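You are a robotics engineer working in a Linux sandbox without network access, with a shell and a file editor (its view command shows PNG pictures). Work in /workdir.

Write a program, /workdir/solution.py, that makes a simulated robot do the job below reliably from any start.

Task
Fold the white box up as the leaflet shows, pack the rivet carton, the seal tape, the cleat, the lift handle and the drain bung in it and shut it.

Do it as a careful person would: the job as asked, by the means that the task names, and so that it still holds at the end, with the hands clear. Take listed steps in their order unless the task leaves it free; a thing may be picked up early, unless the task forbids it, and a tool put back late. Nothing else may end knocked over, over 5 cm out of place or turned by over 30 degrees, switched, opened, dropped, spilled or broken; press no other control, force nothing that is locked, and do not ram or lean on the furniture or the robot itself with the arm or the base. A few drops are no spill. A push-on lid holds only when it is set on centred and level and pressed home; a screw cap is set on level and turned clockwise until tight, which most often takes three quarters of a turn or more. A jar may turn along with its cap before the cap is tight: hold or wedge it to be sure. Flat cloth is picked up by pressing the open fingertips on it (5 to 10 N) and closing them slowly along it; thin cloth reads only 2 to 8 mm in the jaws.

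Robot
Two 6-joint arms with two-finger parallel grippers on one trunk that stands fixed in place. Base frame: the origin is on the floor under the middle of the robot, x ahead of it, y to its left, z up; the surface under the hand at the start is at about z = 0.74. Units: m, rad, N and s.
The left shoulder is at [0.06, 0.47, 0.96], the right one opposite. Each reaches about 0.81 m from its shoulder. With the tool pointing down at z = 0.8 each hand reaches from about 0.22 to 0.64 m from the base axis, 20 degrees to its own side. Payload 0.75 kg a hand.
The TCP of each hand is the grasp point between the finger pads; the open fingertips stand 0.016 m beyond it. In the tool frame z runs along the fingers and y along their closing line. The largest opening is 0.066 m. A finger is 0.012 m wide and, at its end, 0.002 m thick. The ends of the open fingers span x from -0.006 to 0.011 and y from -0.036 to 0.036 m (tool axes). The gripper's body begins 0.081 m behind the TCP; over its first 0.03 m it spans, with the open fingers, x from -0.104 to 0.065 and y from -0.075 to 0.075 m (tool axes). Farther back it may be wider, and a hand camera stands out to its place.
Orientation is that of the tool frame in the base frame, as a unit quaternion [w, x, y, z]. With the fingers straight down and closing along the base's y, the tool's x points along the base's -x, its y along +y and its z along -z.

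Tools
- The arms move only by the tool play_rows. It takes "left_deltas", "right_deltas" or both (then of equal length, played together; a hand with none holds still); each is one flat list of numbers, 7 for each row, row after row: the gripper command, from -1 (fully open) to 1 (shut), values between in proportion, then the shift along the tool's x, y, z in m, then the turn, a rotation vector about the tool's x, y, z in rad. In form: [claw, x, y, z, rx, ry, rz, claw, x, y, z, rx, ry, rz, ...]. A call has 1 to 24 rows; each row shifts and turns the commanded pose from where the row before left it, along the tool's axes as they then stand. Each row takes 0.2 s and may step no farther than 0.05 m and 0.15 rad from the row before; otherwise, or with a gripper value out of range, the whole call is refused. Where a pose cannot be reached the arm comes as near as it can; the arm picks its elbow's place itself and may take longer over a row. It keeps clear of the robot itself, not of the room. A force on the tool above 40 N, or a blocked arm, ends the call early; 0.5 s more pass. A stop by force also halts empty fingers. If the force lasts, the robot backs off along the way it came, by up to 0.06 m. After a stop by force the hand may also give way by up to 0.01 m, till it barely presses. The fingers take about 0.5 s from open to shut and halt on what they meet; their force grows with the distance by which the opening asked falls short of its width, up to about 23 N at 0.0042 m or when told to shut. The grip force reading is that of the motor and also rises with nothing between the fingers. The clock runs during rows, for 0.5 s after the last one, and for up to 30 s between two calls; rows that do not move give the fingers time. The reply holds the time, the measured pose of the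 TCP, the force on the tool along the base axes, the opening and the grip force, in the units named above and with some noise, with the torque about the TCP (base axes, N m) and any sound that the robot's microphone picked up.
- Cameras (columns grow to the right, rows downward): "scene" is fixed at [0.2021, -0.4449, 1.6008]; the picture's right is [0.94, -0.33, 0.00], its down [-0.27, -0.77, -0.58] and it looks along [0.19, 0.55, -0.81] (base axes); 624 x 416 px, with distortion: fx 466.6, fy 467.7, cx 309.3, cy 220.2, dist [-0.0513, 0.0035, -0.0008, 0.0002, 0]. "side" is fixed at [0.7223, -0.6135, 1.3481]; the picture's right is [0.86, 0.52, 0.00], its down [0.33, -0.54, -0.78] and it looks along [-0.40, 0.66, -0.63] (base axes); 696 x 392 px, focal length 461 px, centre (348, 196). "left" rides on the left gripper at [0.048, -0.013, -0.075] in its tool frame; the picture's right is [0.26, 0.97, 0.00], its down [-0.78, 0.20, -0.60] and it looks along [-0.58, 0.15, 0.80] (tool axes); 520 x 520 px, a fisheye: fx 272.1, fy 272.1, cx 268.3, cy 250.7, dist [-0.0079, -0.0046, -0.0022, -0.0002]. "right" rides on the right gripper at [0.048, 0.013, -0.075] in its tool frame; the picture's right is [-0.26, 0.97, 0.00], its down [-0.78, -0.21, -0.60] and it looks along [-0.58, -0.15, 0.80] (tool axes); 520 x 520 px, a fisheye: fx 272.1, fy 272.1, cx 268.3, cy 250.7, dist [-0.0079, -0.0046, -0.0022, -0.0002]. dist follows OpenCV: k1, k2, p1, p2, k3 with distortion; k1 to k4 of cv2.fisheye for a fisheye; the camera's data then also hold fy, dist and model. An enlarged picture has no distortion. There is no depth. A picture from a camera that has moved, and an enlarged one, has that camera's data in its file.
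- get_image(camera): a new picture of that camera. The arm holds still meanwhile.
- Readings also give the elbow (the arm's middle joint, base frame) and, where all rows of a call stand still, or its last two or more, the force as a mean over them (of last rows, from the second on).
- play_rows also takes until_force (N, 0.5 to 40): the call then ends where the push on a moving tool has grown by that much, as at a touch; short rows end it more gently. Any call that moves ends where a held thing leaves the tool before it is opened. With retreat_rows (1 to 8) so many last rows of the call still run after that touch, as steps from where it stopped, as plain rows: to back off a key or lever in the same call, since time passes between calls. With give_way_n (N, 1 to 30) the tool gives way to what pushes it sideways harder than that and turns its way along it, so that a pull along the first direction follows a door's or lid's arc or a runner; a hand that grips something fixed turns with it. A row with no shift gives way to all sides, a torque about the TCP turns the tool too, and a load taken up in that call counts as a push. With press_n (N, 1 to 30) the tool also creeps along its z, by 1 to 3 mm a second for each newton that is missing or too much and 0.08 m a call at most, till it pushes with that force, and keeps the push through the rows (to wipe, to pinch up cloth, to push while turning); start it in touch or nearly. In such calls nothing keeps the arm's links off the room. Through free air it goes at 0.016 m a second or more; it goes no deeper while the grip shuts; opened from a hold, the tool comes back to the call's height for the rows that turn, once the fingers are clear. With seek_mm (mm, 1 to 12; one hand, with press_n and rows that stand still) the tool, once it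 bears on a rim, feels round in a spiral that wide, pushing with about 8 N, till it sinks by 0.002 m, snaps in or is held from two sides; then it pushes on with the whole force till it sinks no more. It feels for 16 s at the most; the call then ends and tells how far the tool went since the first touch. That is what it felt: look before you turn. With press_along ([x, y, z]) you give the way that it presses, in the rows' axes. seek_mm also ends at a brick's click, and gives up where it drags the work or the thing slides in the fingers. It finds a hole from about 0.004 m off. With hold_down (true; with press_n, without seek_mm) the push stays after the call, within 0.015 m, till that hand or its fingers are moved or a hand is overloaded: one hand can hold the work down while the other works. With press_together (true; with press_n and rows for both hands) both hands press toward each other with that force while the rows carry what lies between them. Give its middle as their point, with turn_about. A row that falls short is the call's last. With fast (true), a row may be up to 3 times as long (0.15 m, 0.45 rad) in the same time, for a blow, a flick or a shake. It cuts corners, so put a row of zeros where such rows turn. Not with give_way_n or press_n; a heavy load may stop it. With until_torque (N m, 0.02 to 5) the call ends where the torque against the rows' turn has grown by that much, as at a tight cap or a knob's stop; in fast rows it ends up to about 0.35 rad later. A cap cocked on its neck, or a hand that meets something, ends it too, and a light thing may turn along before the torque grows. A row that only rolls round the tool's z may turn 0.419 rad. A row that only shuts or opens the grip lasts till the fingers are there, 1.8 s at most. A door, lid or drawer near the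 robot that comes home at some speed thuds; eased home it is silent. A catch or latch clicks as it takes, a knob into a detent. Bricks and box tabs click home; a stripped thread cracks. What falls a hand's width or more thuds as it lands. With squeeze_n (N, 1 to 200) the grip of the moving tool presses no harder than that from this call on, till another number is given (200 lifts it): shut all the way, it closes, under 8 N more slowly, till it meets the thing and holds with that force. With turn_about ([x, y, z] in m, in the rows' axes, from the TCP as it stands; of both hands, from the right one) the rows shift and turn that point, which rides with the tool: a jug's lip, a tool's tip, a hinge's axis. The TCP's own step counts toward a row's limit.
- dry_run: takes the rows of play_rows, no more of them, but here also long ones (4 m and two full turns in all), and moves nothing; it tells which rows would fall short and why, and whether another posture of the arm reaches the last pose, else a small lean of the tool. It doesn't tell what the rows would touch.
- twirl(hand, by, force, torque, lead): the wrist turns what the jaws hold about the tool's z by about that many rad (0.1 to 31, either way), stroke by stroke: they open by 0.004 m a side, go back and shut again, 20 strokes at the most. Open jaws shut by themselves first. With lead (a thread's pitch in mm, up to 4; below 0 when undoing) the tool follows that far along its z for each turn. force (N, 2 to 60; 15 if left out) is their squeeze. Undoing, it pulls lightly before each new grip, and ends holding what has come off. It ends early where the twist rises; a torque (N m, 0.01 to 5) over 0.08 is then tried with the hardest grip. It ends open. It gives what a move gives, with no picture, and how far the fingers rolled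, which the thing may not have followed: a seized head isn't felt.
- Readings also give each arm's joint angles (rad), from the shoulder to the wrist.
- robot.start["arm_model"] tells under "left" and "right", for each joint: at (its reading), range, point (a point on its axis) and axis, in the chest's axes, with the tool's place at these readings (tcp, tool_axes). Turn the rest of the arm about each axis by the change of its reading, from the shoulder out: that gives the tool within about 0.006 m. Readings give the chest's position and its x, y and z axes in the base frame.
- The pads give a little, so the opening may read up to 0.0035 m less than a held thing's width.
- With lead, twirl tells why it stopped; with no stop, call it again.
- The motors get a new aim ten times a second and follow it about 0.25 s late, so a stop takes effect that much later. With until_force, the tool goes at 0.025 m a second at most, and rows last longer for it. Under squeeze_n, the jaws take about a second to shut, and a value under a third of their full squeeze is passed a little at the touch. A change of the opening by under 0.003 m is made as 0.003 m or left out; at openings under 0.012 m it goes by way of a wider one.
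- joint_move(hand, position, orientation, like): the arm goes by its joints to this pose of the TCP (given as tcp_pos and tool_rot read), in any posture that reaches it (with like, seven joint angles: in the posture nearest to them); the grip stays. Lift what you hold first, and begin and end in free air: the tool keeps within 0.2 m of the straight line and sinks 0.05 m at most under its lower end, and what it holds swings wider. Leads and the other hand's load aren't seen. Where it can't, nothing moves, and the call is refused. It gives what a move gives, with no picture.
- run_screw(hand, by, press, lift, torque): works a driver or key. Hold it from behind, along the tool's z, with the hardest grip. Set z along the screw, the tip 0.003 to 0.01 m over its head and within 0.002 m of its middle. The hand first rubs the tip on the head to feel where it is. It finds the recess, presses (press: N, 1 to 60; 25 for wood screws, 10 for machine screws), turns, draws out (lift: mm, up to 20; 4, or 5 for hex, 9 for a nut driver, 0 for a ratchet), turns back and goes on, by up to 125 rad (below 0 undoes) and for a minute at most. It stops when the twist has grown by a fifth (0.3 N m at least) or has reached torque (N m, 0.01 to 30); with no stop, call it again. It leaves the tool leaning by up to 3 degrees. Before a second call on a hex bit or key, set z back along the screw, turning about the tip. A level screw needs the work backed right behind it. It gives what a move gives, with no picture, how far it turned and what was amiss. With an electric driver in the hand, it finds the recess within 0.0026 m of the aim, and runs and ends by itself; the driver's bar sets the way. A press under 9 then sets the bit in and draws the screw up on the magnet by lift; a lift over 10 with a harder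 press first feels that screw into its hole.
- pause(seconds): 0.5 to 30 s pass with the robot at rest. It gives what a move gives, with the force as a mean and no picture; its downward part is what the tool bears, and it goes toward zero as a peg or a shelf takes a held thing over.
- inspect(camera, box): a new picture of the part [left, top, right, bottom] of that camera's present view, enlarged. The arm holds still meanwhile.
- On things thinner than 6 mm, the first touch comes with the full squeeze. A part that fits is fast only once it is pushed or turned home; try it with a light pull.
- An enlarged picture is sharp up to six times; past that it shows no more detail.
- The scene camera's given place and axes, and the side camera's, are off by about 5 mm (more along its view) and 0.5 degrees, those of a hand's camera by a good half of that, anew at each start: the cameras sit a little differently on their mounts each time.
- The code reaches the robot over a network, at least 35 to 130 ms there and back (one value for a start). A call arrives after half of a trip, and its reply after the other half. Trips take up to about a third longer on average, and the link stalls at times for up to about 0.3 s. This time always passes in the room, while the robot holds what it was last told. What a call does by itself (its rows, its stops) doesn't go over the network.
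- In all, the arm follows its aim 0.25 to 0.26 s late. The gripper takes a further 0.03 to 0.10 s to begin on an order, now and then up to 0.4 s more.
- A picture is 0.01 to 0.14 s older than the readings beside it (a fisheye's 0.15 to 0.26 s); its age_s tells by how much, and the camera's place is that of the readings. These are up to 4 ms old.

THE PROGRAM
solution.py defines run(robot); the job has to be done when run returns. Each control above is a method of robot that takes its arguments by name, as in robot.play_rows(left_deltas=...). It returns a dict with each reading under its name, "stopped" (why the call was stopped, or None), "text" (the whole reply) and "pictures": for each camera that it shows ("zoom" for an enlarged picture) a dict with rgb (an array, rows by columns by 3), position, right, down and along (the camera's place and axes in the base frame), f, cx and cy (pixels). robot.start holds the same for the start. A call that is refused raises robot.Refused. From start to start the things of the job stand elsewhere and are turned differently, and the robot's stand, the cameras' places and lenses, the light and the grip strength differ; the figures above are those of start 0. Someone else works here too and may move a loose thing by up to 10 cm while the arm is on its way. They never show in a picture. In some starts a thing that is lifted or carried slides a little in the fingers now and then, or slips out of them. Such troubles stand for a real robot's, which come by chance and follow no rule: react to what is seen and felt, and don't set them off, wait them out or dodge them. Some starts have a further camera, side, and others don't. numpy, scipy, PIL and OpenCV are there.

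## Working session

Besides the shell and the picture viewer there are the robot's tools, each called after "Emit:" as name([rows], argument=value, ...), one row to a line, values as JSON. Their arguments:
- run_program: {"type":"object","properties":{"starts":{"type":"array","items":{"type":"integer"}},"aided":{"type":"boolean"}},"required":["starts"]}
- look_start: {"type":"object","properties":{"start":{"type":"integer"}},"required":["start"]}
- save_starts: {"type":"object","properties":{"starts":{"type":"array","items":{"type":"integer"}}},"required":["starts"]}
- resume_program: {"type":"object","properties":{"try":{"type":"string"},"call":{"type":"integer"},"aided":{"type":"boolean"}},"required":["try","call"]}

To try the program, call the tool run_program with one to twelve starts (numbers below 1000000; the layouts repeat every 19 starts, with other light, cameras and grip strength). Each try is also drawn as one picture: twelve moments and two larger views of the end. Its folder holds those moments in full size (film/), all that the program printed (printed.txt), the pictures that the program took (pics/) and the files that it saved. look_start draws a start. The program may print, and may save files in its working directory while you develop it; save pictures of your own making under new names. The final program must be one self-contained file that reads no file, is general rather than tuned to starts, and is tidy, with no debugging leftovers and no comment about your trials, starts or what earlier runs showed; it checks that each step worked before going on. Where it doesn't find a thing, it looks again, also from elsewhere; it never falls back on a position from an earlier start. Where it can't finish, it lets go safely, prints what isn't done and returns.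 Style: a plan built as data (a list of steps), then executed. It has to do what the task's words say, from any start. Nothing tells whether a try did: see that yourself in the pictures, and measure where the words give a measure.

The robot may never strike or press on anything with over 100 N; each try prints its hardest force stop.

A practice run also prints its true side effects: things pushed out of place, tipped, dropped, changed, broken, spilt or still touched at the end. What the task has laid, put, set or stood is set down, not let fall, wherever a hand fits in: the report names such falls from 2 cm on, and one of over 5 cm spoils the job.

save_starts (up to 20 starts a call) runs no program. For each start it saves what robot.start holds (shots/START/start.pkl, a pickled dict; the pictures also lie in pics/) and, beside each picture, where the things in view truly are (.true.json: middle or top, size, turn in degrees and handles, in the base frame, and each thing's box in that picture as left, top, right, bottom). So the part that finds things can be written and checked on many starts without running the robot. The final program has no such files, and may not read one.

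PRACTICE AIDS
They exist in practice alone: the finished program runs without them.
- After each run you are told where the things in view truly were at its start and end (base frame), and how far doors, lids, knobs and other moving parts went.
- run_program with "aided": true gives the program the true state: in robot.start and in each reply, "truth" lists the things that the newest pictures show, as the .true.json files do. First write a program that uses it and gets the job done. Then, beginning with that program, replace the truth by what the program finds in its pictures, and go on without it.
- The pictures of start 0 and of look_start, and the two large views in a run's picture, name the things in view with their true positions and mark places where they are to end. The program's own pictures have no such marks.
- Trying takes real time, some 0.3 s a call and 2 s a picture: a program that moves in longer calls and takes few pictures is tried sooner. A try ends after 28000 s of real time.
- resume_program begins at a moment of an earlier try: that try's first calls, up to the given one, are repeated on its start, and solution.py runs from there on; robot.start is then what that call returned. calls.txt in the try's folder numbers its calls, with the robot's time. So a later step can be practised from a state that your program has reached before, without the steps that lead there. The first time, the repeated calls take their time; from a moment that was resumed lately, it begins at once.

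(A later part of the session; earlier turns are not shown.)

View /workdir/pics/a.png

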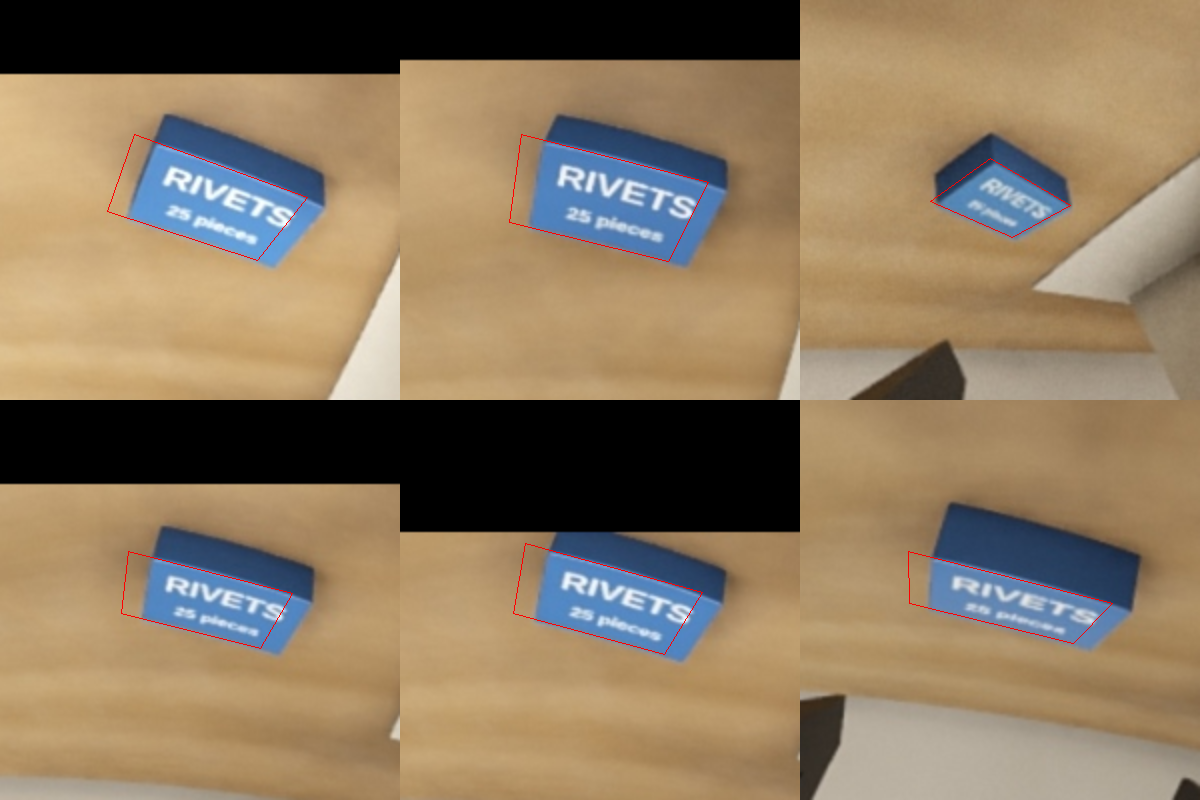

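```bash
cd /workdir && bash dev/f.sh things Thing | sed -n '1,42p'; bash dev/f.sh things share; sed -n '119,121p;131,132p' dev/things.py; cat dev/evt.py
```

```text
class Thing:
    """A thing to pack. In mm: its size; its parts (colour, height, then x, length and width, or for a round thing
    radius, thickness and side); its grip (x, height, width); its place in the box. Then how hard (N) it may be held."""

    def __init__(self, name, size, parts, grip, slot, squeeze):
        self.name, self.parts, self.squeeze, self.t, self.fell = name, parts, squeeze, None, False
        self.size, self.grip, self.slot = (np.array(a) / 1000 for a in (size, grip, slot))

    @property
    def round(self):
        return self.size[0] == self.size[1]

    @property
    def sure(self):
        """How well it must be seen from close by: much else on the table is grey, and what fell may lie on its side."""
        return SEEN if self.parts[0][0] in ("blue", "red") else 0.42 if self.fell else 0.5

    def width(self, turn):
        return self.size[0] if turn % 180 == 90 else self.grip[2]

    def grips(self):
        """The ways (turn, lean, skew) to take it, the plainest first. A long thing swings into line in skew jaws."""
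        long = self.size[0] > 0.06
        turns = range(0, 360, 15 if self.round else 180 if long else 90)
        ways = itertools.product(turns, range(-56, 57, 8), (-50, -25, 0, 25, 50) if long else [0])
        return sorted(ways, key=lambda way: abs(way[1]) + 2 * abs(way[2]) + 2000 * self.width(way[0]))

    def align(self, t):
        """Of the turns in which it looks the same, take the one nearest to t; tells whether it lies about there."""
        turns = np.radians(np.arange(0, 360, 1 if self.round else 360 if self.grip[0] else 180))
        self.t = max((self.t @ pose((0, 0, 0), rz(a)) for a in turns), key=lambda option: option[:3, 0] @ t[:3, 0])
        return np.linalg.norm(difference(self.t, t) * [1, 1, 1, 0, 0, 0.08]) < 0.01

    def masks(self, yaw, cell):
        """Weights on each of its parts, and on a band round them all."""
        x, y, _ = (table_grid((0, 0), round(0.064 / cell) * cell, cell, 0) @ rz(yaw) * 1000).transpose(2, 0, 1)
        if self.round:
            outs = [np.maximum(np.abs(np.hypot(x, y) - radius) - thick / 2, radius / 2 - x * way[0] - y * way[1])
                    for _, _, radius, thick, way in self.parts]
        else:
            outs = [np.maximum(np.abs(x - at) - length / 2, np.abs(y) - width / 2) for _, _, at, length, width in self.parts]
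        out = np.min(outs, 0)
    def share(self, colour, grid, unseen=0.0):
        """How much of that colour lies at each point; near and steep views count most."""
        seen, total = 0.02 * unseen, 0.02
        for view, shades, clear in self.views:
            ray, px = view.t[:3, 3] - grid, view.project(grid)
            weight = (sample(clear, px) * ray[..., 2] ** 4 / (ray ** 2).sum(-1) ** 3).astype(np.float32)
            seen, total = seen + weight * sample(shades[colour], px), total + weight
        return seen / total
        return score, pose(p, rz(yaw))


     (-10, 10, 20), (-21, 32), 15),
]
exec(open('/workdir/dev/vt.py').read())
import sys
done=set()
for d in sorted((d for a in sys.argv[1:] for d in glob.glob(f'/workdir/runs/{a}*')),reverse=True):
    run=d.split('/')[-1]; st=run.split('start')[1]
    if st in done or not glob.glob(d+'/snap_39.*')+glob.glob(d+'/snap_40.*'): continue
    j,log=load(run+'/'*0 ,39 if glob.glob(d+'/snap_39.pkl') else 40)
    V=[view_of(run,e) for n,e in log.items() if n<=40 and e.get('name') in HANDS]
    if len(V)<10: continue
    done.add(st)
    for v in V: v.mount=j.rig.cal.mount[v.name]; v.t=j.rig.cal.camera(v.name,v.q,None)
    T={t['name']:t for n,e in log.items() if n<=40 for t in e.get('truth') or []}
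    o=Overhead(V); out=[]; things=[Thing(*e) for e in THINGS]
    for th in things:
        s,th.t=th.find(o,(0.48,-0.12),0.3); out.append(f"{s:.2f}/{1000*np.linalg.norm(th.t[:2,3]-T[th.name]['centre'][:2]):.0f}" if th.name in T else f'{s:.2f}')
    for th in things:
        class O:
            def share(self,c,g,u=0.0): return (o.share(c,g,u)*(np.linalg.norm(g[...,:2]-th.t[:2,3],axis=-1)>0.05)).astype(np.float32)
        s,t=th.find(O(),(0.48,-0.12),0.3); out.append(f"| {s:.2f} "+min(T,key=lambda n:np.linalg.norm(np.array(T[n].get('centre',[9,9]))[:2]-t[:2,3]))[-8:])
    print(run,*out,flush=True)
```

```bash
cd /workdir && bash dev/f.sh things Thing | sed -n '43,64p'; cat > /tmp/g.py <<'E'
exec(open('/workdir/dev/vt.py').read())
import re
A=THINGS[0]
V=[A[2],[("blue",11,0,60,41),("cool",11,-15,30,41),("cool",11,15,30,41),("cool",20,0,54,37),("cool",1,0,54,37)],
 [("blue",11,0,60,41),("cool",20,-14,28,38),("cool",20,14,28,38),("cool",1,-14,28,38),("cool",1,14,28,38)]]
for d in sorted(glob.glob('runs/09[456]*')):
    run=d[5:]; j,L=load(run)
    for n in map(int,re.findall(r'thing (\d+) rivet',open(d+'/out.txt').read())[:5]):
        if n<60: continue
        e=L[n]; v=view_of(run,e); v.mount=j.rig.cal.mount[v.name]; o=Overhead([v])
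        T=[t for t in e['truth'] if t['name']=='rivet carton']
        if not T: continue
        T=T[0]; rad=unit((T['centre']-e['t'][:3,3])*[1,1,0]); out=[]
        for parts in V:
            s,t=Thing(A[0],A[1],parts,*A[3:]).find(o,np.array(T['centre']),0.05)
            out.append(f"{s:.2f} {(T['centre']-t[:3,3])@rad*1000:3.0f} {(T['yaw']-np.degrees(np.arctan2(t[1,0],t[0,0]))+90)%180-90:3.0f} |")
        print(run[:3],run[9:],n,*out)
E
python3 /tmp/g.py
```

```text
        return [m / m.sum() for m in [ramp(o, 1, -1) for o in outs] + [ramp(out, 2, 6) * ramp(out, 14, 9)]]

    def seek(self, overhead, centre, half, cell, yaws):
        """How well (0 to 1) the thing is seen at its likeliest place near centre, and that place."""
        k = round(0.064 / cell)
        grid = table_grid(centre, round(half / cell + k) * cell, cell, TABLE)
        keys = [part[:2] for part in self.parts] + [("wood", 10)]
        layers = {key: overhead.share(key[0], grid + UP * key[1] / 1000) for key in set(keys)}
        best = (-1, None)
        for yaw in yaws:
            *on, beside = (np.maximum(cv2.matchTemplate(layers[key], mask, cv2.TM_CCORR), 0)
                           for key, mask in zip(keys, self.masks(yaw, cell)))
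            _, score, _, (i, j) = cv2.minMaxLoc(np.prod(on, 0) ** (1 / len(on)) * beside ** 1.5)
            if score > best[0]:
                best = score, grid[j + k, i + k], yaw
        return best

    def find(self, overhead, centre, half):
        _, p, yaw = self.seek(overhead, centre, half, 0.002, np.radians(np.arange(0, 360, 6)))
        score, p, yaw = self.seek(overhead, p, 0.006, 0.001, yaw + np.radians(np.arange(-8, 9)))
        return score, pose(p, rz(yaw))
094 229 389 0.90  -8  -1 | 0.90  -7  -1 | 0.90  -7  -1 |
094 230 426 0.53  -0   0 | 0.67   1   0 | 0.68   1   0 |
094 231 411 0.69  -4  -1 | 0.72  -3  -1 | 0.72  -2   0 |
094 234 421 0.94   0   0 | 0.95   0   0 | 0.94   0   0 |
094 236 424 0.85  -1   0 | 0.88  -1   0 | 0.87   0   0 |
094 238 426 0.65  -9   1 | 0.63   7   1 | 0.61   6  -0 |
094 238 428 0.66  -8   1 | 0.64   5  -0 | 0.62   5   1 |
094 238 439 0.58  -1   0 | 0.72  -1   0 | 0.72   0   1 |
094 238 442 0.91  -1   0 | 0.91  -1   0 | 0.90  -1   0 |
094 241 429 0.82   2   0 | 0.89   2   0 | 0.89   3   1 |
094 242 438 0.58  16  -3 | 0.55  16  -3 | 0.51  15  -2 |
094 243 409 0.91  -1   0 | 0.91  -1   0 | 0.90  -0   0 |
094 244 432 0.93  -5   2 | 0.95  -5   2 | 0.95  -5   2 |
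094 244 447 0.85  -6  -1 | 0.85  -6  -2 | 0.84  -6  -1 |
095 242 438 0.58  11  -3 | 0.55  10  -2 | 0.51   9  -3 |
095 242 441 0.83  -2  -1 | 0.83  -1  -1 | 0.82  -1  -1 |
095 242 444 0.59  10  -1 | 0.56  10  -2 | 0.52   9   0 |
095 242 447 0.87  -1  -1 | 0.87  -1  -1 | 0.86  -1  -1 |
095 242 450 0.59   8  -1 | 0.56   8  -1 | 0.53   8  -2 |
096 242 438 0.66 -10  -1 | 0.65 -10  -1 | 0.64  -3   7 |
096 242 440 0.72  -5   0 | 0.72  -4   4 | 0.71  -3   3 |
096 242 447 0.57   4  81 | 0.56   5  83 | 0.52   5  84 |
096 242 450 0.64 -13  -1 | 0.62   4   0 | 0.60   4  -1 |
096 242 452 0.63 -12  -3 | 0.61 -12  -3 | 0.58 -12  -4 |
```

```bash
cd /workdir && cat > dev/evsight.py <<'E'
exec(open('/workdir/dev/vt.py').read())
import re,collections
class O2:
    def __init__(s,o): s.o=o
    def share(s,c,g,u=0.0): return np.maximum(s.o.share(c,g+UP*0.008),s.o.share(c,g-UP*0.008)) if c=='wood' else s.o.share(c,g)
P2=[("blue",11,0,60,41),("cool",11,-15,30,41),("cool",11,15,30,41),("cool",20,0,54,37),("cool",1,0,54,37)]
R=collections.defaultdict(list)
for d in sorted(glob.glob('runs/09[456]*')):
    run=d[5:]; j,L=load(run)
    for A in THINGS:
      for n in map(int,re.findall(r'thing (\d+) '+A[0],open(d+'/out.txt').read())[:5]):
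        if n<60: continue
        e=L[n]; T=[t for t in e.get('truth') or [] if t['name']==A[0]]
        if not T or e['name'] not in HANDS: continue
        v=view_of(run,e); v.mount=j.rig.cal.mount[v.name]; o=Overhead([v])
        T=T[0]; rad=unit((T['centre']-e['t'][:3,3])*[1,1,0]); out=[]
        for oo,parts in ((o,A[2]),(O2(o),P2 if A is THINGS[0] else A[2])):
            s,t=Thing(A[0],A[1],parts,*A[3:]).find(oo,np.array(T['centre']),0.05)
            out+=[s,(T['centre']-t[:3,3])@rad*1000,(T['yaw']-np.degrees(np.arctan2(t[1,0],t[0,0]))+90)%180-90]
        R[A[0]].append(out)
np.set_printoptions(precision=2)
for k,v in R.items():
    v=np.array(v); print(k,len(v),'min',v.min(0),'rms',np.sqrt((v**2).mean(0)),'max',v.max(0)[[1,2,4,5]])
E
python3 dev/evsight.py
```

```text
rivet carton 24 min [  0.53 -13.29  -3.     0.67  -6.73  -6.  ] rms [ 0.74  7.35 16.59  0.92  3.31  1.38] max [15.91 81.    2.2   2.  ]
seal tape 10 min [  0.84  -8.46 -61.     0.95  -8.46 -61.  ] rms [ 0.94  4.12 37.44  0.96  3.98 38.4 ] max [ 5.32 46.    6.17 50.  ]
cleat 14 min [ 0.61 -2.72  0.    0.61 -2.72  0.  ] rms [0.81 1.8  0.46 0.82 2.08 0.53] max [3.7  1.   4.62 1.  ]
lift handle 14 min [ 0.8  -5.38 -1.    0.81 -5.38 -1.  ] rms [0.86 2.83 0.46 0.86 2.9  0.46] max [4.45 0.   4.45 0.  ]
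drain bung 10 min [ 0.74 -5.9  -2.    0.8  -5.9  -1.  ] rms [0.8  3.23 1.14 0.85 3.41 0.84] max [ 5.29 -1.    4.31  0.  ]
```

```bash
cd /workdir && cat > /tmp/e.py <<'E'
exec(open('/workdir/dev/ed.py').read())
ed('things','''        keys = [part[:2] for part in self.parts] + [("wood", 10)]
        layers = {key: overhead.share(key[0], grid + UP * key[1] / 1000) for key in set(keys)}
''','''        keys = [part[:2] for part in self.parts]
        layers = {key: overhead.share(key[0], grid + UP * key[1] / 1000) for key in set(keys)}
        table = np.maximum(*(overhead.share("wood", grid + UP * height) for height in (0.002, 0.018)))
''','''cv2.matchTemplate(layers[key], mask, cv2.TM_CCORR), 0)
                           for key, mask in zip(keys, self.masks(yaw, cell)))''','''cv2.matchTemplate(layer, mask, cv2.TM_CCORR), 0)
                           for layer, mask in zip([*map(layers.get, keys), table], self.masks(yaw, cell)))''',
'''("cool", 11, 15, 30, 41)],
     (0, 12, 38)''','''("cool", 11, 15, 30, 41),
                                    ("cool", 1, 0, 54, 37), ("cool", 20, 0, 54, 37)], (0, 12, 38)''')
E
python3 /tmp/e.py; python3 dev/evt.py 094_start23 094_start242 | sed -E 's/\| ([0-9.]+)[^|]*/\1 /g' | cut -c1-110; python3 dev/mk.py all 094_start242 436; sed -i 's/^UNTIL, TRIES = 99/UNTIL, TRIES = 18/' solution.py
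```

```text
094_start242 0.87/6 0.91/6 0.64/4 0.78/4 0.76/5 0.00 0.45 0.39 0.39 0.01 
094_start238 0.94/1 0.94/2 0.85/1 0.84/1 0.90/3 0.00 0.47 0.49 0.38 0.01 
094_start236 0.95/7 0.95/6 0.68/5 0.77/6 0.89/6 0.01 0.55 0.45 0.41 0.01 
094_start234 0.93/2 0.96/3 0.88/2 0.86/4 0.91/1 0.00 0.36 0.41 0.41 0.00 
094_start231 0.94/3 0.95/2 0.76/3 0.83/2 0.77/3 0.04 0.42 0.40 0.40 0.00 
094_start230 0.89/2 0.95/2 0.78/1 0.76/1 0.74/1 0.00 0.43 0.37 0.41 0.00 
```

Emit:
resume_program(try="094_start242", call=436, aided=true)

```text
start 242: the program ran to its end; ended at 907 s after 65 calls; force stops 0; side effects: none; picture: runs/097_start242/film.png
truly, at the start (base frame, m): white box middle [0.423, 0.274, 0.741], turned -19.0 degrees; rivet carton middle [0.64, 0.089, 0.75], turned 65.0 degrees; white box inside top [0.423, 0.276, 0.743], turned -19.0 degrees; seal tape middle [0.5, 0.009, 0.749], turned 42.0 degrees; cleat middle [0.401, -0.061, 0.749], turned -170.0 degrees; lift handle middle [0.431, -0.177, 0.75], turned 175.0 degrees; drain bung middle [0.538, -0.121, 0.75], turned -26.0 degrees; white box front wall middle [0.391, 0.178, 0.741], turned to -0.0 degrees (shut 90.0, open 0.0); white box wall top middle [0.382, 0.152, 0.741], turned to -0.0 degrees (shut 90.0, open 0.0); white box inner wall middle [0.373, 0.126, 0.741], turned to -0.0 degrees (shut 90.0, open 0.0); lamp rocker middle [0.42, -0.23, 0.759], turned -87.0 degrees; white box left front ear middle [0.271, 0.217, 0.741], turned to -0.0 degrees (shut 90.0, open 0.0); white box left side middle [0.303, 0.315, 0.741], turned to 0.0 degrees (shut 90.0, open 0.0); white box right front ear middle [0.51, 0.137, 0.741], turned to -0.0 degrees (shut 90.0, open 0.0); lamp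 rocker middle [0.42, -0.286, 0.759], turned -94.0 degrees; white box right side middle [0.542, 0.234, 0.741], turned to 0.0 degrees (shut 90.0, open 0.0)
truly, at the end (base frame, m): white box middle [0.35, 0.097, 0.741], turned -11.0 degrees; rivet carton middle [0.379, 0.099, 0.753], turned 79.0 degrees; white box inside top [0.35, 0.099, 0.743], turned -11.0 degrees; seal tape middle [0.506, 0.006, 0.749], turned 46.0 degrees; cleat middle [0.401, -0.061, 0.749], turned -170.0 degrees; lift handle middle [0.431, -0.177, 0.75], turned 175.0 degrees; drain bung middle [0.538, -0.121, 0.75], turned -26.0 degrees; white box wall top middle [0.336, 0.025, 0.791], turned to 89.5 degrees (shut 90.0, open 0.0); white box right side middle [0.449, 0.078, 0.766], turned to 90.0 degrees (shut 90.0, open 0.0); white box inner wall middle [0.336, 0.029, 0.766], turned to 89.6 degrees (shut 90.0, open 0.0); white box front wall middle [0.335, 0.022, 0.766], turned to 89.4 degrees (shut 90.0, open 0.0); white box right back ear middle [0.437, 0.157, 0.766], turned to 86.0 degrees (shut 90.0, open 0.0); white box back wall middle [0.368, 0.192, 0.757], turned to 38.1 degrees (shut 90.0, open 0.0); white box left back ear middle [0.292, 0.185, 0.766], turned to 86.1 degrees (shut 90.0, open 0.0); white box left side middle [0.25, 0.117, 0.766], turned to 90.0 degrees (shut 90.0, open 0.0); white box right lid wing middle [0.475, 0.239, 0.832], turned to 94.6 degrees (shut 90.0, open 0.0)
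truly, parts that move: white box front wall turns from 90 (shut) to 0 (open) degrees: -0 at the start, -0 to 89.4 on the way, 89.4 at the end; white box wall top turns from 90 (shut) to 0 (open) degrees: -0 at the start, -0 to 89.5 on the way, 89.5 at the end; white box inner wall turns from 90 (shut) to 0 (open) degrees: -0 at the start, -0 to 89.6 on the way, 89.6 at the end; white box left front ear turns from 90 (shut) to 0 (open) degrees: -0 at the start, -0 to -0 on the way, -0 at the end; white box left side turns from 90 (shut) to 0 (open) degrees: 0 at the start, 0 to 90 on the way, 90 at the end; white box right front ear turns from 90 (shut) to 0 (open) degrees: -0 at the start, -0 to 89.6 on the way, 89.6 at the end; white box right side turns from 90 (shut) to 0 (open) degrees: 0 at the start, 0 to 90 on the way, 90 at the end; white box lid flap turns from 90 (shut) to 0 (open) degrees: 65.5 at the start, 65.5 to 65.5 on the way, 65.5 at the end
```

```bash
cd /workdir && W=110 bash dev/p.sh 097 | grep -v "??" | head -24
```

```text
plan left (180, -48, 0) False
thing 438 rivet carton 0.98 off[-6 -7]0 tilt 0
plan left (270, 40, 0) False
thing 441 rivet carton 0.96 off[-4 -5]0 tilt 0
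445 take | l [294.5 45.2 8.2] e[1.5 0.6 1.6] F[-7.7 3.7 3.1] g65.7
446 shut | l [295.2 45.6 7.2] e[2.3 1. 0.7] F[-5.3 2.1 1.9] g0.0
446 drop | l [295.2 45.6 7.2] e[2.3 1. 0.7] F[-5.3 2.1 1.9] g0.0
thing 451 rivet carton 0.96 off[-4 -3]2 tilt 0
plan left (270, -56, 0, np.float64(0.019)) False
thing 454 rivet carton 0.97 off[-5 -6]-1 tilt 0
457 take | l [335.1 42.8 12.7] e[1.6 -0. 5.1] F[-7. 2.3 7. ] g66.0
458 shut | l [336.3 44.2 12.8] e[2.9 1.3 5.2] F[-4.5 1.7 4.7] g55.3
463 drop | l [279.2 64.9 11.4] e[2.1 3.1 3.9] F[-3.3 1.3 7.2] g55.3
plan left (90, 32, 0) False
thing 467 rivet carton 0.86 off[-4 -4]-3 tilt 0
471 take | l [293.3 61.8 6.4] e[0. 0.6 0.5] F[-11. 4. 2.1] g66.0
472 shut | l [294.3 62.2 6.7] e[1. 1. 0.8] F[-10.7 3.7 2.1] g55.8
480 drop | l [214.6 60. 7.1] e[-1. 0.5 1.2] F[-8.7 2. 2.5] g55.8
plan left (180, 16, 0) True
thing 486 rivet carton 0.72 off[-2 -4]-1 tilt 0
490 take | l [213.8 66.3 4.5] e[-0.9 1.1 -0.1] F[1.8 0.6 2.2] g55.4
491 shut | l [212.9 64.2 2.1] e[-1.7 -1. -2.4] F[-1.4 0.3 3.2] g37.5
seen 496 487/785 off[0 -6]-0 back=38 far=90 fbe=86 ffe=90 front=89 inner=90 nbe=86 near=90 top=90
500 drop | l [28.7 5.5 9.4] e[-0.3 3.4 1.9] F[-0.7 0.6 0.9] g37.4
```

```bash
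cd /workdir && cat > dev/tail.py <<'E'
ATTEMPTS = 5


def carry_out(job, step, args, creases):
    """Do a step; after trouble stand back, see how the box lies and try again. Gives the last trouble, if it never worked."""
    trouble = None
    for attempt in range(ATTEMPTS):
        job.attempt = attempt
        try:
            if attempt:
                job.stand_back()
                if job.box:
                    job.find_box(creases)
            step(job, *args)
            return None
        except (Trouble, job.rig.robot.Refused, ValueError) as error:
            trouble = error
    return trouble


def run(robot):
    job = Job(robot)
    for k, (what, *how) in enumerate(PLAN):
        trouble = carry_out(job, *how)
        if trouble:
            with contextlib.suppress(Trouble, robot.Refused):
                job.stand_back()
            print(f"Could not {what}: {trouble}.")
            print("Not done:", "; ".join(entry[0] for entry in PLAN[k:]))
            return
        print("Done:", what + (f" (attempt {job.attempt + 1})" if job.attempt else ""))
E
cat > dev/final.py <<'E'
import re,subprocess
src=''.join(open(f'dev/{n}.py').read() for n in open('dev/parts.txt').read().split())
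src=re.sub(r'^ *(show|peek|compare|note_thing|note_place|print)\(.*\n','',src,flags=re.M)+open('dev/tail.py').read()
compile(src,'s','exec'); open('solution.py','w').write(src)
import ast,builtins
tree=ast.parse(src); names={n.id for n in ast.walk(tree) if isinstance(n,ast.Name) and isinstance(n.ctx,ast.Load)}
attrs={n.attr for n in ast.walk(tree) if isinstance(n,ast.Attribute)}
defs={n.name for n in ast.walk(tree) if isinstance(n,(ast.FunctionDef,ast.ClassDef))}
stored={n.id for n in ast.walk(tree) if isinstance(n,ast.Name) and isinstance(n.ctx,ast.Store)}
args={n.arg for n in ast.walk(tree) if isinstance(n,ast.arg)}
imps={(a.asname or a.name) for n in ast.walk(tree) if isinstance(n,(ast.Import,ast.ImportFrom)) for a in n.names}
print('undefined',names-defs-stored-args-imps-set(dir(builtins))-{'error'})
print('unused',sorted(d for d in (defs|imps|stored|args)-names-attrs if not d.startswith('_') and d!='run'))
print(len(src.split('\n')),'lines; longest',max(map(len,src.split('\n'))))
E
python3 dev/final.py; python3 -c "import numpy; print(numpy.linalg.LinAlgError.__mro__[1])"; python3 dev/mk.py all; rm -rf /tmp/dev_ctx12; cp -r dev /tmp/dev_ctx12
```

```text
undefined set()
unused ['on_plane', 'read_joints']
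2144 lines; longest 133
<class 'ValueError'>
```

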